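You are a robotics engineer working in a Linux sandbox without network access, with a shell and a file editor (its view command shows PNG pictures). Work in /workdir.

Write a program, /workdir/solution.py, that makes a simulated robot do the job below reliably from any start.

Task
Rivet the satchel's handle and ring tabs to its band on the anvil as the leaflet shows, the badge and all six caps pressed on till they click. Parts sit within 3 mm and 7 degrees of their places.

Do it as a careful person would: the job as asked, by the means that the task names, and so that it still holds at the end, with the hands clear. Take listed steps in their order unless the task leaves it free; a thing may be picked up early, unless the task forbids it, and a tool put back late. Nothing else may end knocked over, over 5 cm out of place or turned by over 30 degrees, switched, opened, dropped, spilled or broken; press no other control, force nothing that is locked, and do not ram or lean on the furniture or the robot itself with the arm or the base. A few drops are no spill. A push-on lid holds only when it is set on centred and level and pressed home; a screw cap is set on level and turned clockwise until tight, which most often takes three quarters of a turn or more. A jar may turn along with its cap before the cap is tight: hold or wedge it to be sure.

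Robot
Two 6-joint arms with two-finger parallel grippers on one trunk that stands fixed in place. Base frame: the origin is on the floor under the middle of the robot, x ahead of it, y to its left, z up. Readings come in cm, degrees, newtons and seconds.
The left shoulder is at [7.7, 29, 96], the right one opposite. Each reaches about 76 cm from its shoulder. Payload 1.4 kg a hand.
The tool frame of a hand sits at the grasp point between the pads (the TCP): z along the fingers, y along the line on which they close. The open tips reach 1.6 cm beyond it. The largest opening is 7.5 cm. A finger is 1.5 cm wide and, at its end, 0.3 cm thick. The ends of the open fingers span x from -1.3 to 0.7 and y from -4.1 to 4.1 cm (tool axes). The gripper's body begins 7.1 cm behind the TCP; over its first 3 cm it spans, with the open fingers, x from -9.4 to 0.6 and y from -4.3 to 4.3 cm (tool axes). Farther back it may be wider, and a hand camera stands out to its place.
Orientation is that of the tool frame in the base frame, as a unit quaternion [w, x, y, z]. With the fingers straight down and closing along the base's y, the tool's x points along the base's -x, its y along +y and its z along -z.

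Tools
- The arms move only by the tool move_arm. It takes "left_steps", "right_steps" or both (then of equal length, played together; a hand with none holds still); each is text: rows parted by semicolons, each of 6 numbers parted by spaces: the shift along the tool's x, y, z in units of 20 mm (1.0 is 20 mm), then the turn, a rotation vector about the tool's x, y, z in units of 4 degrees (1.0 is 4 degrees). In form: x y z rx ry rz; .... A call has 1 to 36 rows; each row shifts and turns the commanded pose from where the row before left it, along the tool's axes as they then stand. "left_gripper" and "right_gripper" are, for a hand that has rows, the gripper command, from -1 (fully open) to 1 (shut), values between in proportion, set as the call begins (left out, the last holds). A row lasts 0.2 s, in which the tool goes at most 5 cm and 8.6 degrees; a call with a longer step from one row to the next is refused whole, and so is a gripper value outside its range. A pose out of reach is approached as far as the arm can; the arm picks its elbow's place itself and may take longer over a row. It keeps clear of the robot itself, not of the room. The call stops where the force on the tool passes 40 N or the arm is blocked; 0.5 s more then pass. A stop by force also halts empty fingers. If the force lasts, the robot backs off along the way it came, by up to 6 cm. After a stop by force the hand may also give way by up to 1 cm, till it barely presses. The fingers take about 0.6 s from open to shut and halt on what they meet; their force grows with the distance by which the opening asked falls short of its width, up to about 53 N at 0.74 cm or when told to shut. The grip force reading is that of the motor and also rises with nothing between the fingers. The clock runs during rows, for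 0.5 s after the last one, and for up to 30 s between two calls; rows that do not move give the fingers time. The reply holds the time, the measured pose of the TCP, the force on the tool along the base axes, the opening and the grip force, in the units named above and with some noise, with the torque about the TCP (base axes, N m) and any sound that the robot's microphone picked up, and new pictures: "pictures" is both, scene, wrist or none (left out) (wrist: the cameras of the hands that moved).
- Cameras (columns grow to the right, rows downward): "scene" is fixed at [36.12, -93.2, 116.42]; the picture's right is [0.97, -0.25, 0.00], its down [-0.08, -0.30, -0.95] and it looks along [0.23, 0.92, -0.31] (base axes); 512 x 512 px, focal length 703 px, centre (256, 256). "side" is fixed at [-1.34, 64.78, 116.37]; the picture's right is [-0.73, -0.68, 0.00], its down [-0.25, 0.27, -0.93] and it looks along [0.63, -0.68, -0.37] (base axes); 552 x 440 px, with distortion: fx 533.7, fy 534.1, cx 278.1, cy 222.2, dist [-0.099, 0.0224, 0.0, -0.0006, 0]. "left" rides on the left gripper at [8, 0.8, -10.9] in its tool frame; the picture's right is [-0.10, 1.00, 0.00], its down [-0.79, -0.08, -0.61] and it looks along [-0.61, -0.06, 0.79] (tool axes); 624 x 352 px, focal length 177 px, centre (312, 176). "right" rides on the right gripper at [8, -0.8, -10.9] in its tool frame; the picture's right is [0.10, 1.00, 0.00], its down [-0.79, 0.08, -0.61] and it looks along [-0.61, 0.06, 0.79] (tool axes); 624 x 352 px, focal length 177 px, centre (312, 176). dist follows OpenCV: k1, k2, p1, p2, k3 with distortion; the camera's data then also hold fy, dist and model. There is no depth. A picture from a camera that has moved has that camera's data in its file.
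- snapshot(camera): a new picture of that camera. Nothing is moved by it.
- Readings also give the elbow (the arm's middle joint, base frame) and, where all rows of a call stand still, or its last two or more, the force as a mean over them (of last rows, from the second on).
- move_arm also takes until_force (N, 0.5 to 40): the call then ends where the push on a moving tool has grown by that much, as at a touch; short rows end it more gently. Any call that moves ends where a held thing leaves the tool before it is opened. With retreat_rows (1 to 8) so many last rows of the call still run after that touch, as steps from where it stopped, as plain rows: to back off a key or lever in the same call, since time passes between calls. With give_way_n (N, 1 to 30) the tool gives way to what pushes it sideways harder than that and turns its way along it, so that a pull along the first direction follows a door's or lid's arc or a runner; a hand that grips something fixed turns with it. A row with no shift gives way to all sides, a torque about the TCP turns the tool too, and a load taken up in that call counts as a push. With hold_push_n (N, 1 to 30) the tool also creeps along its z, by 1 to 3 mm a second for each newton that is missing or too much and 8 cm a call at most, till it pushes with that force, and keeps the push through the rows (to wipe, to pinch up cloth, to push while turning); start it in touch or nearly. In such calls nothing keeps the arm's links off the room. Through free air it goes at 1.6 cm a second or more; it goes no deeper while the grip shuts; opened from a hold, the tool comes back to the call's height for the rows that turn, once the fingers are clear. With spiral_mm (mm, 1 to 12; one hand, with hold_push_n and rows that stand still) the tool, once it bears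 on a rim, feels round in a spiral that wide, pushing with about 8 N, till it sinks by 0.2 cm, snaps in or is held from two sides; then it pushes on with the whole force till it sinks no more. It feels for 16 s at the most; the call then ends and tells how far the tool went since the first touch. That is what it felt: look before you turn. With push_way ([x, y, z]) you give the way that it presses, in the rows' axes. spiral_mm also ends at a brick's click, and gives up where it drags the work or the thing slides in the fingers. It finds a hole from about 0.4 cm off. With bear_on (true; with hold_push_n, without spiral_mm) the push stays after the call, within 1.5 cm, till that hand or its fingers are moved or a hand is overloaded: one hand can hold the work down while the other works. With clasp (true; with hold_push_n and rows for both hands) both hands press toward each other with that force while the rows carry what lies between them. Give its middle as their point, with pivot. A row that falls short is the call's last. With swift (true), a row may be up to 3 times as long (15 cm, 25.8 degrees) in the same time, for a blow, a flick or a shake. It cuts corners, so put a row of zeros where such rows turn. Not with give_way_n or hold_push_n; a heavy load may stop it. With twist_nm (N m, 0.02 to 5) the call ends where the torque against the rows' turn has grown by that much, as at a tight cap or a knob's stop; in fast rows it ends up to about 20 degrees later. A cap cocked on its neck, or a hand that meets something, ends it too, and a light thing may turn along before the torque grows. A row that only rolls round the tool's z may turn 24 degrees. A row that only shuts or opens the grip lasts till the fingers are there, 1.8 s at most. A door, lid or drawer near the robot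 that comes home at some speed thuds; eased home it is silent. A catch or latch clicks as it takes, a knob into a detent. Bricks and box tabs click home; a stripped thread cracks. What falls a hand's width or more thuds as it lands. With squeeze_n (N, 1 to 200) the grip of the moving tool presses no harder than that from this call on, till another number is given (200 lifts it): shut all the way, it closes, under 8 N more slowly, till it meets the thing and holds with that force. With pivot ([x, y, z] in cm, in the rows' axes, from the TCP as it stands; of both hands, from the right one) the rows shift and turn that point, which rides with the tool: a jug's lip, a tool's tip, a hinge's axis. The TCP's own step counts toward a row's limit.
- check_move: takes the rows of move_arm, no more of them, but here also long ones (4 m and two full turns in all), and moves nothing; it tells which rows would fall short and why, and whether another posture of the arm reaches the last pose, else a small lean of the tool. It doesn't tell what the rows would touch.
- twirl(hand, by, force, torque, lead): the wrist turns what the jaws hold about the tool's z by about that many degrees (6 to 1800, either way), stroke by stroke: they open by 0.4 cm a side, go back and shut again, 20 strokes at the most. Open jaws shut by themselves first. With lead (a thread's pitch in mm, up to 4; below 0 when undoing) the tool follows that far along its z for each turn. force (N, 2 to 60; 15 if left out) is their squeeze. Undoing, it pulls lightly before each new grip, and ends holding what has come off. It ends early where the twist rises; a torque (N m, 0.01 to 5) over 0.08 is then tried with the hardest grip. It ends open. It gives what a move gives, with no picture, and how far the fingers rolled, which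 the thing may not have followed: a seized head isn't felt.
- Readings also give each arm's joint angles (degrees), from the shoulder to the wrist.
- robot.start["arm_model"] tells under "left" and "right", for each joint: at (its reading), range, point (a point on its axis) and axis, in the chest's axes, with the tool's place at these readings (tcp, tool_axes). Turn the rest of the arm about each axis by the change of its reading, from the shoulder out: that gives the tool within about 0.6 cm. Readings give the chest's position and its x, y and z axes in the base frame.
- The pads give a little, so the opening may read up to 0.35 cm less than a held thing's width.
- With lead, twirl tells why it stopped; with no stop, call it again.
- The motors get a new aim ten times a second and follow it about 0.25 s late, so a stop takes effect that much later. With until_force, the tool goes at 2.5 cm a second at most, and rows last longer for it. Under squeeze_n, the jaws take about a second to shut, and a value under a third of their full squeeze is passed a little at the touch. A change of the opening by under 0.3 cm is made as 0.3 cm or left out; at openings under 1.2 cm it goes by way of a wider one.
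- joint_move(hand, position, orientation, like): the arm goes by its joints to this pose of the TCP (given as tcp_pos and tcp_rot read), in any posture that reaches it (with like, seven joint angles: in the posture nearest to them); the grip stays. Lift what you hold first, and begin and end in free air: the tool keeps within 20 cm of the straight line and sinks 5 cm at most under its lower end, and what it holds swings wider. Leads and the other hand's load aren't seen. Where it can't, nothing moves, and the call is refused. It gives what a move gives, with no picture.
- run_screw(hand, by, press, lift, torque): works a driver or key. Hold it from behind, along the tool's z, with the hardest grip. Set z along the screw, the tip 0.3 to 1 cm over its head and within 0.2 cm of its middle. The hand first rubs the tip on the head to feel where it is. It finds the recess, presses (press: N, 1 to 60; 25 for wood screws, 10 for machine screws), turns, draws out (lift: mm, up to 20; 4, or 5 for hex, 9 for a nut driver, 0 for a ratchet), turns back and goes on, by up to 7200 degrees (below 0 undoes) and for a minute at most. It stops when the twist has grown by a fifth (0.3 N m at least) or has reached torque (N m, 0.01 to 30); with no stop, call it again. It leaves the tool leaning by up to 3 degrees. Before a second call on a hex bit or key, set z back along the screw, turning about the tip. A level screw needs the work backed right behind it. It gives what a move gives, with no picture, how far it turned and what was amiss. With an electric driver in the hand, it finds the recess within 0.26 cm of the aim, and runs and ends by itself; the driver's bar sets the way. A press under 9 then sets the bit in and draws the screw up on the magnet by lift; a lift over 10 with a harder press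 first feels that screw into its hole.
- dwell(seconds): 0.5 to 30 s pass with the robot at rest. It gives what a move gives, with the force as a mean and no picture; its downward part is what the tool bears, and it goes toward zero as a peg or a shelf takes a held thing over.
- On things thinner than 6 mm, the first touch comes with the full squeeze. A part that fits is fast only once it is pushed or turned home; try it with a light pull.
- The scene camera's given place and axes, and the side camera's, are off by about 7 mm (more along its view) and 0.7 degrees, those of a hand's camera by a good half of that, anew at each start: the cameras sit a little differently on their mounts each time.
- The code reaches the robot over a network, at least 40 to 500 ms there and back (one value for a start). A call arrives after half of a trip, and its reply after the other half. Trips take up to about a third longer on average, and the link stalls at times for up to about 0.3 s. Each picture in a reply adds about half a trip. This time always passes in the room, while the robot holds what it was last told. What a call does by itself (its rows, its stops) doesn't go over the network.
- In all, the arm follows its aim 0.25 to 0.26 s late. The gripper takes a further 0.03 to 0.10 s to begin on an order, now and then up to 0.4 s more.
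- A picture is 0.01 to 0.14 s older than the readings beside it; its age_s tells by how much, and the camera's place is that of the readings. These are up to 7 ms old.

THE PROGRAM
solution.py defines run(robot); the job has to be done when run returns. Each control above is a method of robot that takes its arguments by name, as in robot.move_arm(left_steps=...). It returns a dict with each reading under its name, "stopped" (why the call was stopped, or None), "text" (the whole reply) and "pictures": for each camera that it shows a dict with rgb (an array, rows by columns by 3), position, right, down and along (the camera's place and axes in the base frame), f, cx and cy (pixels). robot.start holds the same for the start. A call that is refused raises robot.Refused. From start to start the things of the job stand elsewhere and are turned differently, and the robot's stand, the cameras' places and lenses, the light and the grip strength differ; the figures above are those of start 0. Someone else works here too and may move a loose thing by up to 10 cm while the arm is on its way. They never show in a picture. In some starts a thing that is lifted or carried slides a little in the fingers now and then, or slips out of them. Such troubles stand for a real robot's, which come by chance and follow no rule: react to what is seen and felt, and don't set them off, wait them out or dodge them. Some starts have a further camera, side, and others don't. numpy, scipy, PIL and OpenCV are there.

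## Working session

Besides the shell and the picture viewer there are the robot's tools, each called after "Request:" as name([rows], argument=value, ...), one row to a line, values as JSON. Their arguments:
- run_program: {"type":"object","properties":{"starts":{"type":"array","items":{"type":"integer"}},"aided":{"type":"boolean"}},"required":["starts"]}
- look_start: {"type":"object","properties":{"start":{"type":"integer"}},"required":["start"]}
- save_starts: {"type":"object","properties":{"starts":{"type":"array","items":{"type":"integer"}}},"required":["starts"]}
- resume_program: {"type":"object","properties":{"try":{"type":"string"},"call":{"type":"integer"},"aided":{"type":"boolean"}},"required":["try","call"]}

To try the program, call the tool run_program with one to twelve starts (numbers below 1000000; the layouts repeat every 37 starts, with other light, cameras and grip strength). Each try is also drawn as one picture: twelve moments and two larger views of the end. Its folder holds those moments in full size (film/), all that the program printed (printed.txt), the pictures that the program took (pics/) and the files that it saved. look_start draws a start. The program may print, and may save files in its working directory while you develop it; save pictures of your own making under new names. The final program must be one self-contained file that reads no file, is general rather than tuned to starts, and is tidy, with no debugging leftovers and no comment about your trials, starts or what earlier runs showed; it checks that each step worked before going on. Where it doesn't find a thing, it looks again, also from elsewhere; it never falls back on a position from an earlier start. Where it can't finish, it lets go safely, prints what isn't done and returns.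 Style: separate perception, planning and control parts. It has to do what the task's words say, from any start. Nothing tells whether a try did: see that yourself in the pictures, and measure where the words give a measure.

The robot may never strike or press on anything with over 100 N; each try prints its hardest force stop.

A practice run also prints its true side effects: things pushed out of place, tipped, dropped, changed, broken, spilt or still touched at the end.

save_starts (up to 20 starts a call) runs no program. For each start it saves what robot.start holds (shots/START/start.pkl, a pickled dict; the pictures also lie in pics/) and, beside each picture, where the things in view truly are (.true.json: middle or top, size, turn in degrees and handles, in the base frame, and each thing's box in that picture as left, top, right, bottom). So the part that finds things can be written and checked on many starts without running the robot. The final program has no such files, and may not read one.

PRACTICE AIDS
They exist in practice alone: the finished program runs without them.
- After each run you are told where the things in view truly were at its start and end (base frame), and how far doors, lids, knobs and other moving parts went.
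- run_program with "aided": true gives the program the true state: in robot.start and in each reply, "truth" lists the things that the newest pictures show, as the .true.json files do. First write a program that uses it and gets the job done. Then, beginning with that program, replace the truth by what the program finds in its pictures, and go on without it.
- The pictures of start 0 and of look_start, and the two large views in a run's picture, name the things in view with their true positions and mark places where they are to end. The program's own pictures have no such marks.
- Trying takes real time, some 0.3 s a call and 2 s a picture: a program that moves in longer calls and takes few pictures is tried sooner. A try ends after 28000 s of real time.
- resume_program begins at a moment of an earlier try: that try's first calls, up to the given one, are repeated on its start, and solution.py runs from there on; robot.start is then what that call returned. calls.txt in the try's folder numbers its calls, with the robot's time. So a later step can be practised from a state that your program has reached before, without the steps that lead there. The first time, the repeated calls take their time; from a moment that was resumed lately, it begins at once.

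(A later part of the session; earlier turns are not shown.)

View /workdir/tmp/a.png

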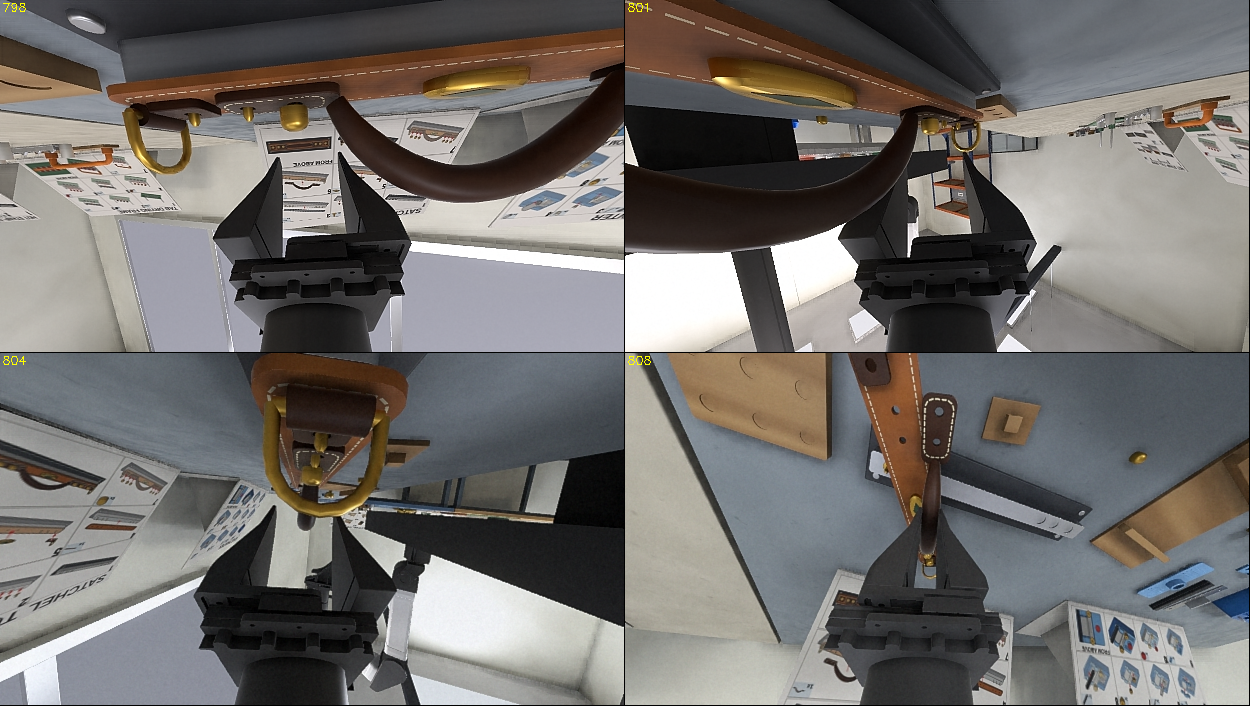

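```bash
cd /workdir && ls && wc -l src/*.py dev/*.py && cat mk.sh && cat src/10_geometry.py src/20_camera.py
```

```text
__pycache__
dev
mk.sh
pics
runs
shots
solution.py
src
start0
tmp
   176 src/10_geometry.py
   334 src/20_camera.py
   186 src/21_shapes.py
    63 src/22_parts.py
   308 src/23_find.py
    18 src/24_scene.py
    66 src/25_scene.py
   146 src/26_survey.py
   325 src/30_plan.py
   181 src/40_arm.py
   304 src/50_hands.py
   293 src/60_job.py
     9 dev/asm.py
    57 dev/base.py
    80 dev/cal.py
    48 dev/closeups.py
    27 dev/dbg.py
    40 dev/dims.py
    19 dev/explore.py
    54 dev/harness.py
    23 dev/hop.py
    21 dev/kin.py
    12 dev/lint.py
    15 dev/mont.py
    68 dev/off.py
   159 dev/old_job.py
    68 dev/old_parts.py
    46 dev/rect.py
    94 dev/sfm.py
     3 dev/sub.py
    12 dev/sum.py
    11 dev/survey1.py
    20 dev/trunk.py
    20 dev/util.py
    28 dev/x1.py
     7 dev/x2.py
    14 dev/x3.py
    21 dev/x4.py
     9 dev/x5.py
    16 dev/x6.py
    26 dev/x7.py
    30 dev/x8.py
    72 dev/xlib.py
  3529 total
#!/bin/sh
cd /workdir; cat src/*.py dev/harness.py dev/dbg.py "$@" > solution.py; python3 -m py_compile solution.py
python3 dev/lint.py solution.py
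"""Rivets a satchel's handle and ring tabs to its band on the anvil.

The file has four parts: geometry, perception, planning and control; the job at the end ties
them together. Lengths are in cm, angles in degrees, and poses are 4 x 4 matrices.
"""
import collections
import contextlib
import functools
import heapq
import itertools

import cv2
import numpy as np
from scipy.spatial import ConvexHull
from scipy.spatial.transform import Rotation


class Trouble(Exception):
    """A step did not work, but may when it is tried again."""


# =============================================================================================
# Geometry
# =============================================================================================

X, Y, Z = np.eye(3)


def norm(v):
    return np.linalg.norm(v, axis=-1)


def dot(a, b):
    return np.sum(a * b, -1)


def unit(v):
    return v / np.maximum(norm(v), 1e-12)[..., None]


def wrap(angle, period=360.0):
    return (angle + period / 2) % period - period / 2


def heading(v):
    return np.degrees(np.arctan2(v[1], v[0]))


def angle_between(a, b):
    return np.degrees(np.arctan2(norm(np.cross(a, b)), np.dot(a, b)))


def pose(place=(0, 0, 0), turn=(0, 0, 0)):
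    """The pose with this origin and this rotation vector."""
    matrix = np.eye(4)
    matrix[:3, :3] = cv2.Rodrigues(np.radians(np.asarray(turn, float)))[0]
    matrix[:3, 3] = place
    return matrix


def frame(place, x, y, z):
    matrix = np.eye(4)
    matrix[:3] = np.column_stack([x, y, z, place])
    return matrix


def inverse(matrix):
    result = np.eye(4)
    result[:3, :3] = matrix[:3, :3].T
    result[:3, 3] = -matrix[:3, 3] @ matrix[:3, :3]
    return result


def apply(matrix, points):
    return np.asarray(points) @ matrix[:3, :3].T + matrix[:3, 3]


def turn_of(matrix):
    return Rotation.from_matrix(matrix[..., :3, :3]).as_rotvec(degrees=True)


def tilt_of(matrix):
    return angle_between(matrix[:3, 2], Z)


def shifted(matrix, shift):
    return pose(shift) @ matrix


def nudged(matrix, twist):
    """The pose shifted by twist[:3] and turned about its own origin by twist[3:], in outer axes."""
    result = pose(turn=twist[3:]) @ matrix
    result[:3, 3] = matrix[:3, 3] + twist[:3]
    return result


def twist_between(start, end):
    """The twist that nudges start to end."""
    return np.r_[end[:3, 3] - start[:3, 3], turn_of(end @ inverse(start))]


def levelled(matrix, like):
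    """The pose with the height and the tilt of another."""
    return nudged(like, twist_between(like, matrix) * [1, 1, 0, 0, 0, 1])


def pointing(place, yaw, tilt=0.0, lean=0.0):
    """A tool pose with the fingers down, tilted towards the heading yaw and leaning sideways."""
    return pose(place, yaw * Z) @ pose(turn=-lean * X) @ pose(turn=(180 - tilt) * Y)


class Kinematics:
    """The joints of one arm, as its readings describe them."""

    LIMITS = np.array([[-148, 173], [-88, 118], [14, 175], [-88, 88], [2, 178], [-118, 118]])
    SHOULDER, UPPER_ARM, FOREARM, WRIST, FLANGE = 2.0, 26.4, (24.5, 6.0), 7.4, (4.4, 16.63)
    LEDGE = (9.5, -10.3)  # the x and z of its edge, from the arm's base

    def __init__(self, hand, chest):
        self.sign = 1 if hand == "right" else -1
        self.base = np.asarray(chest) + [6.0, -30.0 * self.sign, 0]

    def chain(self, joints):
        """The tool's pose, and each joint's axis and a point on it."""
        links = [((0, 0, 0), self.sign * Z, 0), (self.SHOULDER * X, Y, 0),
                 (self.UPPER_ARM * Z, Y, 90), ((self.FOREARM[0], 0, self.FOREARM[1]), Y, 90),
                 (-self.WRIST * Z, -self.sign * X, 90), ((0, 0, 0), -self.sign * Z, 0)]
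        link, axes, points = pose(self.base), [], []
        for (offset, axis, zero), angle in zip(links, joints):
            link = link @ pose(offset, axis * (angle - zero))
            axes.append(link[:3, :3] @ axis)
            points.append(link[:3, 3])
        tool = link @ pose((-self.FLANGE[0], 0, -self.FLANGE[1]), 180 * Y)
        return tool, np.array(axes), np.array(points)

    def tool(self, joints):
        return self.chain(joints)[0]

    def joints(self, tool):
        """The joint angles for one or many tool poses; with the arm stretched out if too far."""
        x, _, z, place = np.moveaxis(tool[..., :3, :], -1, 0)
        wrist = place - self.FLANGE[0] * x - self.FLANGE[1] * z - self.base
        swing = np.arctan2(wrist[..., 1], wrist[..., 0])
        out = np.stack([np.cos(swing), np.sin(swing), 0 * swing], -1)
        pitch = np.arctan2(dot(z, out), z[..., 2]) % (2 * np.pi)
        lean = np.arcsin(np.clip(z[..., 1] * out[..., 0] - z[..., 0] * out[..., 1], -1, 1))
        back = np.cos(pitch)[..., None] * out - np.sin(pitch)[..., None] * Z
        roll = np.arctan2(dot(np.cross(back, x), z), dot(back, x))
        u = dot(wrist, out) - self.SHOULDER - self.WRIST * np.sin(pitch)
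        v = wrist[..., 2] - self.WRIST * np.cos(pitch)
        a, b = self.UPPER_ARM, np.hypot(*self.FOREARM)
        bend = np.arccos(np.clip((u * u + v * v - a * a - b * b) / (2 * a * b), -1, 1))
        lift = np.arctan2(u, v) - np.arctan2(b * np.sin(bend), a + b * np.cos(bend))
        elbow = bend + np.arctan2(self.FOREARM[1], self.FOREARM[0])
        return np.degrees(np.stack([self.sign * swing, lift, elbow, pitch - lift - elbow,
                                    np.pi / 2 - self.sign * lean, self.sign * roll], -1))

    def margins(self, joints):
        """How far each joint is from its limits."""
        return np.minimum(joints - self.LIMITS[:, 0], self.LIMITS[:, 1] - joints)

    def trunk_gap(self, tool):
        """How far the camera, the gripper and the fingers are from the ledge at the trunk's front."""
        balls = np.array([(8.8, -0.8 * self.sign, -12.2, 1), (-4.2, 0, -8.3, 1), (-1, 0, -1.4, 1)])
        beyond = balls @ tool[..., [0, 2], :].swapaxes(-1, -2) - self.base[[0, 2]] - self.LEDGE
        return np.min(norm(np.maximum(beyond, 0)) + np.minimum(beyond.max(-1), 0) - [2, 8.3, 3.6], -1)

    def loads(self, joints):
        """The torque of the arm's own weight on each joint, in N m."""
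        tool, axes, points = self.chain(joints)
        masses = np.array([0, 1.2, 1.0, 0.45, 0.4, 0.7])
        centres = np.array([points[0], points[1:3].mean(0), points[2:4].mean(0), points[3],
                            points[4], points[4] + 7 * tool[:3, 2]])
        beyond = np.triu(np.ones((6, 6))) * masses
        levers = beyond @ centres - beyond.sum(1)[:, None] * points
        return 0.0981 * (axes[:, 1] * levers[:, 0] - axes[:, 0] * levers[:, 1])


# =============================================================================================
# Perception
# =============================================================================================

TABLE = 74.0
FINGER_END = 1.6


class Eye:
    """The camera of one hand, and what is known of how its true pose differs from the read one.

    The differences are joint offsets, the joints' sag under the arm's weight, the camera's seat
    on its mount, and a shift of the whole arm.
    """

    SPREAD = np.r_[0.4, 0.8, 0.7, 2, 1.5, 2.5, 0.04, 0.07, 0.3, 0.5, [0.08] * 3, [0.2] * 3, 1, 0.4, 0.4]
    SAG = np.array([0.06, 0.08, 0.3, 0.7])  # degrees per N m

    def __init__(self, hand, start):
        self.hand = hand
        self.kinematics = Kinematics(hand, start["chest position"])
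        self.read_mount = inverse(read_tool(start, hand)) @ read_camera(start["pictures"][hand])
        self.grip = inverse(self.read_mount)  # the pose of the fingers in the camera's axes
        self.errors = np.zeros(len(self.SPREAD))
        self.lash = np.zeros(6)  # how far the joints trail their motors at present
        self.bench, self.white = pose((45, 0, TABLE)), None  # where to take the table's colour, and the last one

    def bend(self, joints):
        """How far the true joint angles are from the read ones."""
        sag = (self.SAG + self.errors[6:10]) * self.kinematics.loads(joints)[1:5]
        return self.errors[:6] + np.r_[0, sag, 0]

    def seat(self):
        return inverse(self.grip) @ pose(self.errors[10:13], self.errors[13:16])

    def camera(self, joints, slack=0):
        """The true camera pose, and how it is nudged by each joint and by each of the errors."""
        tool, axes, points = self.kinematics.chain(joints + self.bend(joints) + slack)
        camera = tool @ self.seat()
        by_joint = np.c_[np.radians(np.cross(axes, camera[:3, 3] - points)), axes].T
        by_sag = by_joint[:, 1:5] * self.kinematics.loads(joints)[1:5]
        by_errors = np.c_[by_joint, by_sag, np.kron(np.eye(2), camera[:3, :3]), np.eye(6, 3)]
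        return shifted(camera, self.errors[16:]), by_joint, by_errors

    def fingers(self, joints):
        """The true pose of the fingers at these joint readings."""
        tool = self.kinematics.tool(joints + self.bend(joints))
        return shifted(tool @ self.seat() @ self.grip, self.errors[16:])

    def joints_for(self, fingers):
        """The joint readings at which the fingers truly have this pose."""
        tool = shifted(fingers, -self.errors[16:]) @ inverse(self.seat() @ self.grip)
        true = self.kinematics.joints(tool)
        return true - self.bend(true - self.errors[:6])


def read_tool(reply, hand):
    turn = Rotation.from_quat(np.roll(reply[hand + "_tcp_rot"], -1))
    return pose(reply[hand + "_tcp_pos"], turn.as_rotvec(degrees=True))


def read_camera(picture):
    axes = np.column_stack([picture["right"], picture["down"], picture["along"]])
    return pose(picture["position"], turn_of(axes))


def hull(points):
    return cv2.convexHull(np.asarray(points, np.float32), returnPoints=False)[:, 0]


def fill(mask, outline, value=1):
    corners = np.round(np.clip(outline, -2000, 2000) * 16).astype(np.int32)
    cv2.fillConvexPoly(mask, corners[hull(outline)], value, shift=4)


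def finger_solids(opening):
    """The two fingers in the tool frame, each as a stack of convex pieces."""
    # height above the tip, x of the slanted edge, y of the inner and of the outer face
    sections = [(0, -0.52, 0.0, 0.27), (2.64, -2.77, 0.07, 0.75), (5, -5.03, 0.27, 1.74),
                (5.8, -9.4, 0.3, 2.1), (8.7, -9.4, 0.3, 2.5)]
    return [np.array([(x, side * (opening / 2 + y), FINGER_END - height)
                      for height, edge, *faces in pair for x in (edge, 0.7) for y in faces])
            for pair in zip(sections, sections[1:]) for side in (-1, 1)]


class View:
    """One picture of a hand camera, white-balanced on the table."""

    SLACK = np.array([0.07, 0.04, 0.06, 0.06, 0.07, 0.07])  # how far the joints may be from the model

    def __init__(self, eye, reply):
        picture = reply["pictures"][eye.hand]
        self.eye = eye
        self.focal = picture["f"]
        self.centre = np.array([picture["cx"], picture["cy"]]) - 0.5
        self.opening = reply[eye.hand + "_grip_width"]
        self.joints = eye.kinematics.joints(read_camera(picture) @ inverse(eye.read_mount)) + eye.lash
        self.slack = np.zeros(6)
        self.update()
        self.raw = picture["rgb"]
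        self.balance()

    def balance(self):
        self.clear = self.beside_gripper()
        self.white = self.table_colour()

    def update(self):
        self.camera, self.by_slack, self.by_errors = self.eye.camera(self.joints, self.slack)

    @property
    def fingers(self):
        return self.camera @ self.eye.grip

    def pixels(self, seen):
        """The pixels of points given in the camera's axes."""
        return seen[..., :2] / np.maximum(seen[..., 2:], 0.5) * self.focal + self.centre

    def project(self, points):
        return self.pixels(apply(inverse(self.camera), points))

    def rays(self, pixels):
        flat = (np.asarray(pixels) - self.centre) / self.focal
        return np.concatenate([flat, np.ones_like(flat[..., :1])], -1) @ self.camera[:3, :3].T

    def on_level(self, pixels, level):
        """The points at this height that the pixels show."""
        rays = self.rays(pixels)
        depth = (level - self.camera[2, 3]) / np.minimum(rays[..., 2:], -1e-3)
        return self.camera[:3, 3] + rays * depth

    def scale(self, points):
        """Pixels per cm at these points."""
        return self.focal / np.maximum((points - self.camera[:3, 3]) @ self.camera[:3, 2], 0.5)

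    def beside_gripper(self, margin=2):
        mask = np.zeros(self.raw.shape[:2], np.uint8)
        body = np.array(list(itertools.product((-9.4, 0.7), (-4.6, 4.6), (-6.8, -10.0))))
        for solid in finger_solids(self.opening) + [body]:
            fill(mask, self.pixels(apply(self.eye.grip, solid)))
        return 1 - cv2.dilate(mask, np.ones((2 * margin + 1,) * 2, np.uint8))

    def table_colour(self):
        """The commonest greyish colour where the table should be."""
        rows, columns = np.nonzero(self.clear[::4, ::4])
        spots = apply(inverse(self.eye.bench), self.on_level(np.c_[columns, rows] * 4.0, TABLE))
        colours = self.raw[rows * 4, columns * 4].astype(np.float32) + 1
        tint = np.log(colours[:, 2] / colours[:, 0])
        keep = np.all(abs(spots - 5 * Y) < (21, 35, np.inf), 1) & (abs(tint - 0.12) < 0.2) & (colours[:, 1] > 55)
        if keep.sum() < 50:
            return np.full(3, 130, np.float32) if self.eye.white is None else self.eye.white
        self.eye.white = np.median(colours[keep], 0)
        return self.eye.white

    def values(self, name, pixels):
        return channel(sample(self.raw, pixels) / self.white, name)

    def shows(self, points):
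        return sample(self.clear, self.project(points), cv2.INTER_NEAREST) > 0


def channel(colours, name):
    """White-balanced colours as "rgb", "grey", "red", "gold" or "brass"; the table is 1 or 0.
    Gold tells the metal from leather best, and brass puts its outline most truly."""
    red, green, blue = np.moveaxis(colours, -1, 0)
    if name == "grey":
        return (red + green + blue) / 3
    if name == "red":
        return (red - green) / (red + green + 0.15)
    if name == "gold":
        return 2 * ((green - blue) / (green + blue + 0.15) - 1.2 * channel(colours, "red"))
    if name == "brass":
        return (1.5 * green - 0.5 * red - blue) / (channel(colours, "grey") + 0.25)
    return colours


def sample(image, pixels, method=cv2.INTER_LINEAR):
    """The image's values at pixels of any array shape; zero outside it."""
    flat = np.asarray(pixels, np.float32).reshape(-1, 2)
    padded = np.resize(flat, (len(flat) // 512 + 1, 512, 2)) if len(flat) else np.zeros((1, 1, 2), np.float32)
    values = cv2.remap(image, padded, None, method).reshape(-1, *image.shape[2:])
    return values[:len(flat)].reshape(np.shape(pixels)[:-1] + image.shape[2:])


class Body:
    """A rigid thing: its shape, its pose, and how far that may be from a first guess."""

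    def __init__(self, shape, guess, spread=(0,) * 6):
        self.shape = shape
        self.pose = guess.copy()
        self.holder = None  # the eye of the hand that holds it; the pose is then in the tool frame
        self.berth = None  # where it last stood as a loose part
        self.examined = False
        self.expect(spread)

    def expect(self, spread):
        self.guess, self.spread = self.pose.copy(), np.maximum(spread, 1e-4)

    @property
    def place(self):
        return self.pose[:3, 3]


class Sighting:
    """Where points of a body were found in a view, each measured along one picture direction;
    the noise of those that were not found is infinite."""

    def __init__(self, view, body, points, directions, pixels, noise):
        self.view, self.body, self.points, self.directions = view, body, points, directions
        self.offsets = np.sum(directions * pixels, 1)
        self.noise = np.broadcast_to(noise, len(points))

    def linearise(self):
        """The misfit in pixels and its slopes by nudges of the camera and of the body."""
        view, body = self.view, self.body
        outer = view.fingers if body.holder is view.eye else np.eye(4)
        world = apply(outer @ body.pose, self.points)
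        seen = apply(inverse(view.camera), world)
        misfit = np.sum(self.directions * view.pixels(seen), 1) - self.offsets
        depth = np.maximum(seen[:, 2:], 0.5)
        along = -np.sum(self.directions * seen[:, :2], 1, keepdims=True) / depth
        slope = (np.c_[self.directions, along] * view.focal / depth) @ view.camera[:3, :3].T
        by_camera = -np.c_[slope, np.radians(np.cross(world - view.camera[:3, 3], slope))]
        slope = slope @ outer[:3, :3]
        by_body = np.c_[slope, np.radians(np.cross(self.points @ body.pose[:3, :3].T, slope))]
        return misfit, by_camera * (body.holder is not view.eye), by_body

    def hits(self):
        """Which of the points were found where the body's pose puts them."""
        return np.isfinite(self.noise) & (abs(self.linearise()[0]) < 1)


def adjust(sightings, bodies=(), views=(), eyes=(), tolerance=1.0, rounds=2):
    """Moves the given bodies, views and eyes to fit the sightings; returns the covariances."""
    slots, size = {}, 0
    for item in (*bodies, *views, *eyes):
        width = len(Eye.SPREAD) if item in eyes else 6
        slots[item], size = np.arange(size, size + width), size + width
    for _ in range(rounds):
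        weights = np.concatenate([b.spread for b in bodies] + [View.SLACK] * len(views)
                                 + [Eye.SPREAD] * len(eyes)) ** -2.0
        gradient = weights * np.concatenate([twist_between(b.guess, b.pose) for b in bodies]
                                            + [v.slack for v in views] + [e.errors for e in eyes])
        normal = np.diag(weights)
        for sighting in sightings:
            view = sighting.view
            misfit, by_camera, by_body = sighting.linearise()
            blocks = [(slots[item], slope) for item, slope in (
                (sighting.body, by_body), (view, by_camera @ view.by_slack),
                (view.eye, by_camera @ view.by_errors)) if item in slots]
            if blocks:
                index, slope = np.concatenate([b[0] for b in blocks]), np.hstack([b[1] for b in blocks])
                weight = sighting.noise ** -2.0 / (1 + (misfit / tolerance) ** 2)
                normal[np.ix_(index, index)] += slope.T @ (slope * weight[:, None])
                gradient[index] += slope.T @ (weight * misfit)
        covariance = np.linalg.inv(normal)
        step = -covariance @ gradient
        for body in bodies:
            body.pose = nudged(body.pose, step[slots[body]])
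        for eye in eyes:
            eye.errors = eye.errors + step[slots[eye]]
        for view in views:
            view.slack = view.slack + step[slots[view]]
            view.update()
    return {item: covariance[np.ix_(slot, slot)] for item, slot in slots.items()}


def gold_spots(view):
    """The middles of the gold patches that are about as big as a post or a cap."""
    gold = cv2.GaussianBlur(channel(view.raw / view.white, "gold"), (0, 0), 0.9)
    count, labels, boxes, _ = cv2.connectedComponentsWithStats((gold > 0.14).astype(np.uint8))
    spots = []
    for label in range(1, count):
        left, top, width, height, area = boxes[label]
        if area < 5 or max(width, height) > 60 or min(left, top) < 2:
            continue
        window = np.s_[top - 2:top + height + 2, left - 2:left + width + 2]
        if view.clear[window].shape != (height + 4, width + 4) or not view.clear[window].all():
            continue
        patch = gold[window] * (labels[window] == label)
        weight = np.clip(patch / patch.max() * 2.5 - 0.5, 0, 1)
        rows, columns = np.indices(weight.shape)
        pixel = np.array([np.sum(weight * columns), np.sum(weight * rows)]) / weight.sum()
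        pixel += [left - 2, top - 2]
        place = view.on_level(pixel, TABLE + 0.5)
        area = weight.sum() / view.scale(place) ** 2 / norm(view.rays(pixel))
        if patch.max() > 0.2 and 0.35 < area < 2.0 and 12 < place[0] < 82 and abs(place[1]) < 60:
            spots.append(pixel)
    return np.reshape(spots, (-1, 2))


def match_patterns(seen, known, reach):
    """Pairs points of two plane patterns that differ by a small shift, turn and scale."""
    seen, known = seen[:, 0] + 1j * seen[:, 1], known[:, 0] + 1j * known[:, 1]
    best, pairs = 0, []
    for a, b in zip(*np.nonzero(abs(seen[:, None] - known) < reach)):
        for scale, turn in itertools.product((0.92, 1, 1.08), np.radians(np.linspace(-1.2, 1.2, 7) * reach)):
            gaps = abs(((seen - seen[a]) * scale * np.exp(1j * turn) + known[b])[:, None] - known)
            score = np.exp(-(gaps.min(1) / 1.2) ** 2).sum()
            if score > best:
                best = score
                pairs = [(i, j) for i, j in enumerate(gaps.argmin(1))
                         if gaps[i, j] < 1.5 and gaps[:, j].argmin() == i]
    return pairs if len(pairs) >= 3 else []


def calibrate_on_spots(views):
    """Finds the eyes' errors from how the small gold parts line up between views."""
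    def sight(view, body, pixel):
        return Sighting(view, body, np.zeros((2, 3)), np.eye(2), np.array([pixel] * 2), 0.5)

    marks, sightings, done = [], [], []
    for view in views:
        view.update()
        pixels = gold_spots(view)
        known = sum(other.eye is view.eye for other in done)
        done.append(view)
        eyes = list({other.eye: 0 for other in done})
        pairs = []
        if marks and len(pixels):
            pairs = match_patterns(view.on_level(pixels, TABLE + 0.5), np.array([m.place for m in marks]),
                                   8.0 if known < 2 else 3.0)
        if pairs:
            adjust(sightings + [sight(view, marks[j], pixels[i]) for i, j in pairs], marks, done, eyes, 4.0, 4)
        for pixel in pixels:
            gaps = [norm(view.project(mark.place) - pixel) for mark in marks]
            if not gaps or min(gaps) > 3 + 0.4 * view.scale(view.on_level(pixel, TABLE)):
                marks.append(Body(None, pose(view.on_level(pixel, TABLE + 0.45)), (5, 5, 0.3, 0, 0, 0)))
                gaps.append(0)
            sightings.append(sight(view, marks[np.argmin(gaps)], pixel))
        adjust(sightings, marks, done, eyes, 1.0, 2)
    adjust(sightings, marks, done, eyes, 0.7, 4)
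    return marks, sightings
```

```bash
cd /workdir && cat src/21_shapes.py src/22_parts.py
```

```text
LIGHT, DARK, GOLD, RED, ANY = ("grey", 1), ("grey", -1), ("brass", 1), ("red", 1), ("rgb", 0)


class Piece:
    """A convex piece of a shape. Its look names a channel and whether it is high (1), low (-1)
    or just different (0) inside the outline; a piece with no look only hides things."""

    def __init__(self, corners, look=None, solid=True):
        self.corners, self.look = np.array(corners, float), look
        self.planes = np.unique(ConvexHull(self.corners).equations.round(6), axis=0) if solid else None

    def crossed(self, origin, points, margin):
        """How far along each sight line (1 is at the point) it enters the piece; inf if never."""
        gap = -(self.planes[:, :3] @ origin + self.planes[:, 3] - margin)
        rate = (points - origin) @ self.planes[:, :3].T
        share = gap / np.where(abs(rate) < 1e-9, 1e-9, rate)
        enter = np.where(rate <= -1e-9, share, 0).max(1)
        return np.where(enter < np.where(rate > -1e-9, share, np.inf).min(1), enter, np.inf)


def prism(outline, *levels):
    return np.vstack([np.c_[outline, np.full(len(outline), level)] for level in levels])


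def circle(radius, x=0.0, y=0.0, count=16):
    angles = np.arange(count) * 2 * np.pi / count
    return np.c_[np.cos(angles), np.sin(angles)] * radius + [x, y]


def rectangle(half_length, half_width, corner=0.0):
    signs = np.array([(1, 1), (-1, 1), (-1, -1), (1, -1)])
    centres = signs * [half_length - corner, half_width - corner]
    return np.vstack([circle(corner, *centre, count=16 if corner else 1) for centre in centres])


def turned(*profile):
    """The corners of a round piece, from (radius, height) pairs."""
    return np.vstack([prism(circle(radius), level) for radius, level in profile])


def outer_frame(view, body):
    return view.fingers @ body.pose if body.holder is view.eye else body.pose


def hidden(view, points, blockers, margin=0.0):
    """Which of the points lie behind one of the bodies."""
    result, origin = np.zeros(len(points), bool), view.camera[:3, 3]
    for blocker in blockers:
        if blocker.holder in (None, view.eye):
            result |= blocker.shape.hides(outer_frame(view, blocker), origin, points, margin)
    return result


def outline_samples(view, body, blockers=(), spacing=2.0):
    """Yields each look with the visible points of its outlines, their pixels and outward normals."""
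    placed = outer_frame(view, body)
    to_camera = inverse(view.camera) @ placed
    origin = inverse(to_camera)[:3, 3]
    margin = 1.0 / view.scale(placed[:3, 3])
    blockers = [blocker for blocker in blockers if blocker is not body]
    for piece in body.shape.pieces:
        seen = apply(to_camera, piece.corners)
        if piece.look is None or seen[:, 2].min() < 1.5:
            continue
        order = hull(view.pixels(seen))
        corners, seen = piece.corners[order], seen[order]
        sides = np.roll(view.pixels(seen), -1, 0) - view.pixels(seen)
        lengths = np.maximum(norm(sides), 1e-6)
        count = int(np.clip(lengths.sum() / spacing, 10, 700))
        run = (np.arange(count) + 0.5) / count * lengths.sum()
        side = np.searchsorted(np.cumsum(lengths), run)
        after = (side + 1) % len(corners)
        share = 1 - (np.cumsum(lengths)[side] - run) / lengths[side]
        share = share * seen[side, 2] / (share * seen[side, 2] + (1 - share) * seen[after, 2])
        points = corners[side] + share[:, None] * (corners[after] - corners[side])
        normals = unit(sides[side])[:, ::-1] * [1, -1]
        pixels = view.pixels(apply(to_camera, points))
        keep = np.all([sample(view.clear, pixels + step * normals, cv2.INTER_NEAREST) for step in (-2, 2)], 0)
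        if piece.look == GOLD and norm(placed[:3, 3] - view.fingers[:3, 3]) < 6:
            hand = Body(gripper(round(view.opening, 1), False), view.fingers)
            beside = (pixels + step * normals for step in (-0.5, 1.8))
            depths = apply(to_camera, points)[:, 2:] + 0.3
            keep = ~np.any([hidden(view, view.camera[:3, 3] + view.rays(spots) * depths, [hand], 0.03)
                            for spots in beside], 0)
        for other in body.shape.solids:
            if other is not piece and keep.any():
                if other.look == piece.look and piece.planes is not None:
                    keep &= np.isinf(other.crossed(origin, points, 0.5 * margin))
                else:
                    keep &= other.crossed(origin, points, -0.02) > 0.995
        if keep.any():
            nearer = points + 0.4 * unit(origin - points)
            keep &= ~hidden(view, apply(placed, nearer), blockers, min(margin, 0.12))
        if keep.any():
            yield piece.look, points[keep], pixels[keep], normals[keep]


def contrast(look, inside, outside):
    """How strongly pairs of samples of a channel show an outline with this look."""
    sign = look[1]
    return np.maximum(sign * (inside - outside), 0) if sign else norm(inside - outside) / np.sqrt(3)


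def trace(view, body, reach=2.0, blockers=(), noise=0.6):
    """Finds the body's outlines within about reach pixels of where its pose puts them."""
    steps = np.arange(-np.ceil(reach + 2.5), np.ceil(reach + 2.5) + 0.1, 0.5)
    found = [(np.zeros((0, 3)), np.zeros((0, 2)), np.zeros((0, 2)), np.zeros(0))]
    for look, points, pixels, normals in outline_samples(view, body, blockers):
        spots = pixels[:, None] + steps[:, None] * normals[:, None]
        sideways = normals[:, None, ::-1] * [0.7, -0.7]
        profile = sum(view.values(look[0], spots + k * sideways) for k in (-1, 0, 1)) / 3
        change = contrast(look, profile[:, :-3], profile[:, 3:])
        offsets = (steps[:-3] + steps[3:]) / 2
        peak = np.argmax(change * np.exp(-0.5 * (offsets / reach) ** 2) * (abs(offsets) <= reach + 0.5), 1)
        near = abs(offsets - offsets[peak, None]) <= 1.6
        strength = np.max(change * near, 1) + 1e-6
        weight = np.maximum(change - 0.5 * strength[:, None], 0) * near + 1e-9
        shift = weight @ offsets / weight.sum(1)
        found.append((points, normals, pixels + shift[:, None] * normals,
                      np.where(strength > 0.04, noise * np.hypot(1, 0.08 / strength), np.inf)))
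    return Sighting(view, body, *map(np.concatenate, zip(*found)))


def match_of(sightings):
    """The share of the outlines that was found where the body's pose puts them."""
    return sum(sighting.hits().sum() for sighting in sightings) / max(sum(len(s.points) for s in sightings), 8)


def least_match(sightings, body):
    """As match_of, but of the outlines that fix the body along its x or its y, whichever do worse."""
    weights = np.vstack([(sighting.linearise()[2][:, :3] @ body.pose[:3, :2]) ** 2 for sighting in sightings])
    hits = np.concatenate([sighting.hits() for sighting in sightings])
    return np.min(hits @ weights / np.maximum(weights.sum(0), 1e-9))


def edge_points(corners, spacing=0.3):
    """Points along the edges of a convex piece."""
    solid = ConvexHull(corners)
    points = [corners[solid.vertices]]
    for face, (triangle, neighbours) in enumerate(zip(solid.simplices, solid.neighbors)):
        for opposite, other in enumerate(neighbours):
            if face < other and solid.equations[face, :3] @ solid.equations[other, :3] < 0.999:
                start, end = corners[np.delete(triangle, opposite)]
                points.append(np.linspace(start, end, int(norm(end - start) / spacing) + 2)[1:-1])
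    points = np.vstack(points)
    return points[np.unique((points / (0.7 * spacing)).round(), axis=0, return_index=True)[1]]


class Shape:
    """The convex pieces of a kind of thing, in its own frame."""

    def __init__(self, name, pieces):
        self.name, self.pieces = name, pieces
        self.solids = [piece for piece in pieces if piece.planes is not None]
        self.corners = np.vstack([piece.corners for piece in pieces])
        self.outermost = self.corners[ConvexHull(self.corners).vertices]
        self.middle = (self.corners.min(0) + self.corners.max(0)) / 2
        self.radius = norm(self.corners - self.middle).max()
        self.edges = np.vstack([edge_points(piece.corners) for piece in self.solids])

    def hides(self, placed, origin, points, margin):
        """Which of the points lie behind the shape at this pose, as seen from the origin."""
        start, ends = apply(inverse(placed), origin), apply(inverse(placed), points)
        if norm(np.cross(unit(ends - start), self.middle - start)).min() > self.radius + margin:
            return np.zeros(len(points), bool)
        return np.any([piece.crossed(start, ends, margin) < 1 for piece in self.solids], 0)

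    def distance(self, points):
        """Roughly how far the nearest of the points is from the shape; below zero inside it."""
        points = points[np.all((points > self.corners.min(0) - 1.5) & (points < self.corners.max(0) + 1.5), 1)]
        return min((points @ piece.planes[:, :3].T + piece.planes[:, 3]).max(1).min(initial=1.5)
                   for piece in self.solids)


def holes(places, radius, level, look):
    return [Piece(prism(circle(radius, x), level), look, solid=False) for x in places]


def tube(path, radii, look):
    """A bent tube along a path in the x-z plane."""
    normals = unit(np.gradient(path, axis=0, edge_order=2)) @ [[0, 0, 1], [-1, 0, 0]]
    rings = [(x, 0, z) + circle(radius, count=12) @ [Y, normal]
             for (x, z), normal, radius in zip(path, normals, radii)]
    return [Piece(np.vstack(pair), look) for pair in zip(rings, rings[1:])]


# The things of the job, each with its origin in the middle of its underside.
POST_PLACES = np.array([-12.1, -9.6, -7.5, 7.5, 9.6, 12.1])  # along the anvil
ANVIL_PLATE, ANVIL_TOP, BLOCK_TOP, RACK_TOP, STAND_TOP = 0.8, 2.6, 1.2, 2.0, 1.4
DIMPLE_DEPTH, POST_HEAD, POST_LENGTH, PIN_LENGTH = 0.2, 0.15, 1.55, 0.3
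STRIP_THICKNESS, BAND_THICKNESS, FOOT_THICKNESS = 0.15, 0.3, 0.35
RING = 1.58  # from a tab's hole, which is its origin, to its ring

ANVIL = Shape("anvil", [
    Piece(prism(rectangle(14.87, 3.19, 0.1), 0, 0.6), DARK),
    Piece(prism(rectangle(14.09, 1.12), 0.6, 2.5)),
    Piece(prism(rectangle(14.09, 1.12, 0.15), 2.5), LIGHT, solid=False),
    *(Piece(prism(circle(0.36, x, y), 0.9), LIGHT, solid=False) for x in (-13.6, 13.6) for y in (-2.2, 2.2))])
BLOCK = Shape("rivet block", [Piece(prism(rectangle(6, 8, 0.2), 0, BLOCK_TOP), RED)])
RACK = Shape("rack", [
    Piece(prism(rectangle(8.9, 6.5), 0, 0.55), RED),
    *(Piece(prism(rectangle(0.45, 6.2) + (x, 0), 0.55, RACK_TOP), ANY) for x in (-5.55, 5.55))])
STAND = Shape("badge stand", [
    Piece(prism(rectangle(2.41, 1.81), 0, 0.37), RED), Piece(prism(rectangle(0.6, 0.5), 0.37, STAND_TOP))])
STRIP = Shape("strip", [
    Piece(prism(rectangle(13.4, 1.39, 0.6), 0, STRIP_THICKNESS), ANY),
    *holes(POST_PLACES, 0.285, STRIP_THICKNESS, ANY)])
BAND = Shape("band", [
    Piece(prism(rectangle(14.2, 2.03, 1.05), 0, BAND_THICKNESS), RED),
    *holes(POST_PLACES, 0.28, BAND_THICKNESS, DARK), *holes((-1.1, 1.1), 0.2, BAND_THICKNESS, DARK)])
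BADGE = Shape("badge", [
    Piece(np.vstack([prism(circle(1, count=24) * (1.98, 0.89), 0, 0.38), prism(circle(1, count=24) * (1.7, 0.7), 0.55)])),
    Piece(prism(circle(1, count=4) * (1.33, 0.525), 0.56), DARK, solid=False),
    *(Piece(prism(circle(0.12, x, count=6), -PIN_LENGTH, 0)) for x in (-1.1, 1.1))])
POST = Shape("post", [
    Piece(turned((0.53, 0), (0.53, POST_HEAD)), GOLD),
    Piece(turned((0.18, 0.05), (0.18, 1.36), (0.11, POST_LENGTH)), GOLD)])
CAP = Shape("cap", [Piece(turned((0.57, 0), (0.57, 0.65), (0.48, 0.8), (0.3, 0.89), (0.05, 0.93)), GOLD)])
ROUND = (POST, CAP)


def handle_pieces():
    run = np.linspace(-1, 1, 15)
    swell = np.cos(run * np.pi / 2)
    path = np.c_[6.26 * run + 0.49 * np.sin(run * np.pi), 4.46 * swell]
    feet = [Piece(prism(rectangle(2.49, 1.17, 0.6) + (x, 0), 0, FOOT_THICKNESS), DARK) for x in (-8.09, 8.09)]
    return [*feet, *holes(POST_PLACES[1:5], 0.28, FOOT_THICKNESS, ANY), *tube(path, 0.475 + 0.385 * swell, DARK)]


def tab_pieces():
    bow = np.radians(np.linspace(0, 180, 9))
    path = np.vstack([(1.33, 0.41), np.c_[1.33 * np.cos(bow), 1.53 + 1.3 * np.sin(bow)], (-1.33, 0.41)])
    ring = [Piece(apply(pose(RING * X, 90 * Z), piece.corners), GOLD) for piece in tube(path, [0.17] * 11, GOLD)]
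    roll = Piece(apply(pose((RING, 0, 0.43), 90 * X), prism(circle(0.43), -1, 1)), DARK)
    plate = Piece(prism(rectangle(1.26, 1.0, 0.4) + (0.34, 0), 0, FOOT_THICKNESS), DARK)
    return [plate, *holes([0], 0.28, FOOT_THICKNESS, ANY), roll, *ring]


HANDLE, TAB = Shape("handle", handle_pieces()), Shape("ring tab", tab_pieces())


@functools.cache
def gripper(opening, with_camera=True):
    """The gripper in the tool frame."""
    body = list(itertools.product((-9.4, 1.0), (-4.6, 4.6), (-7.1, -16)))
    camera = list(itertools.product((7.6, 10.0), (-2.0, 2.0), (-10.4, -13.6)))
    return Shape("gripper", [Piece(corners) for corners in finger_solids(opening) + [body] + [camera] * with_camera])
```

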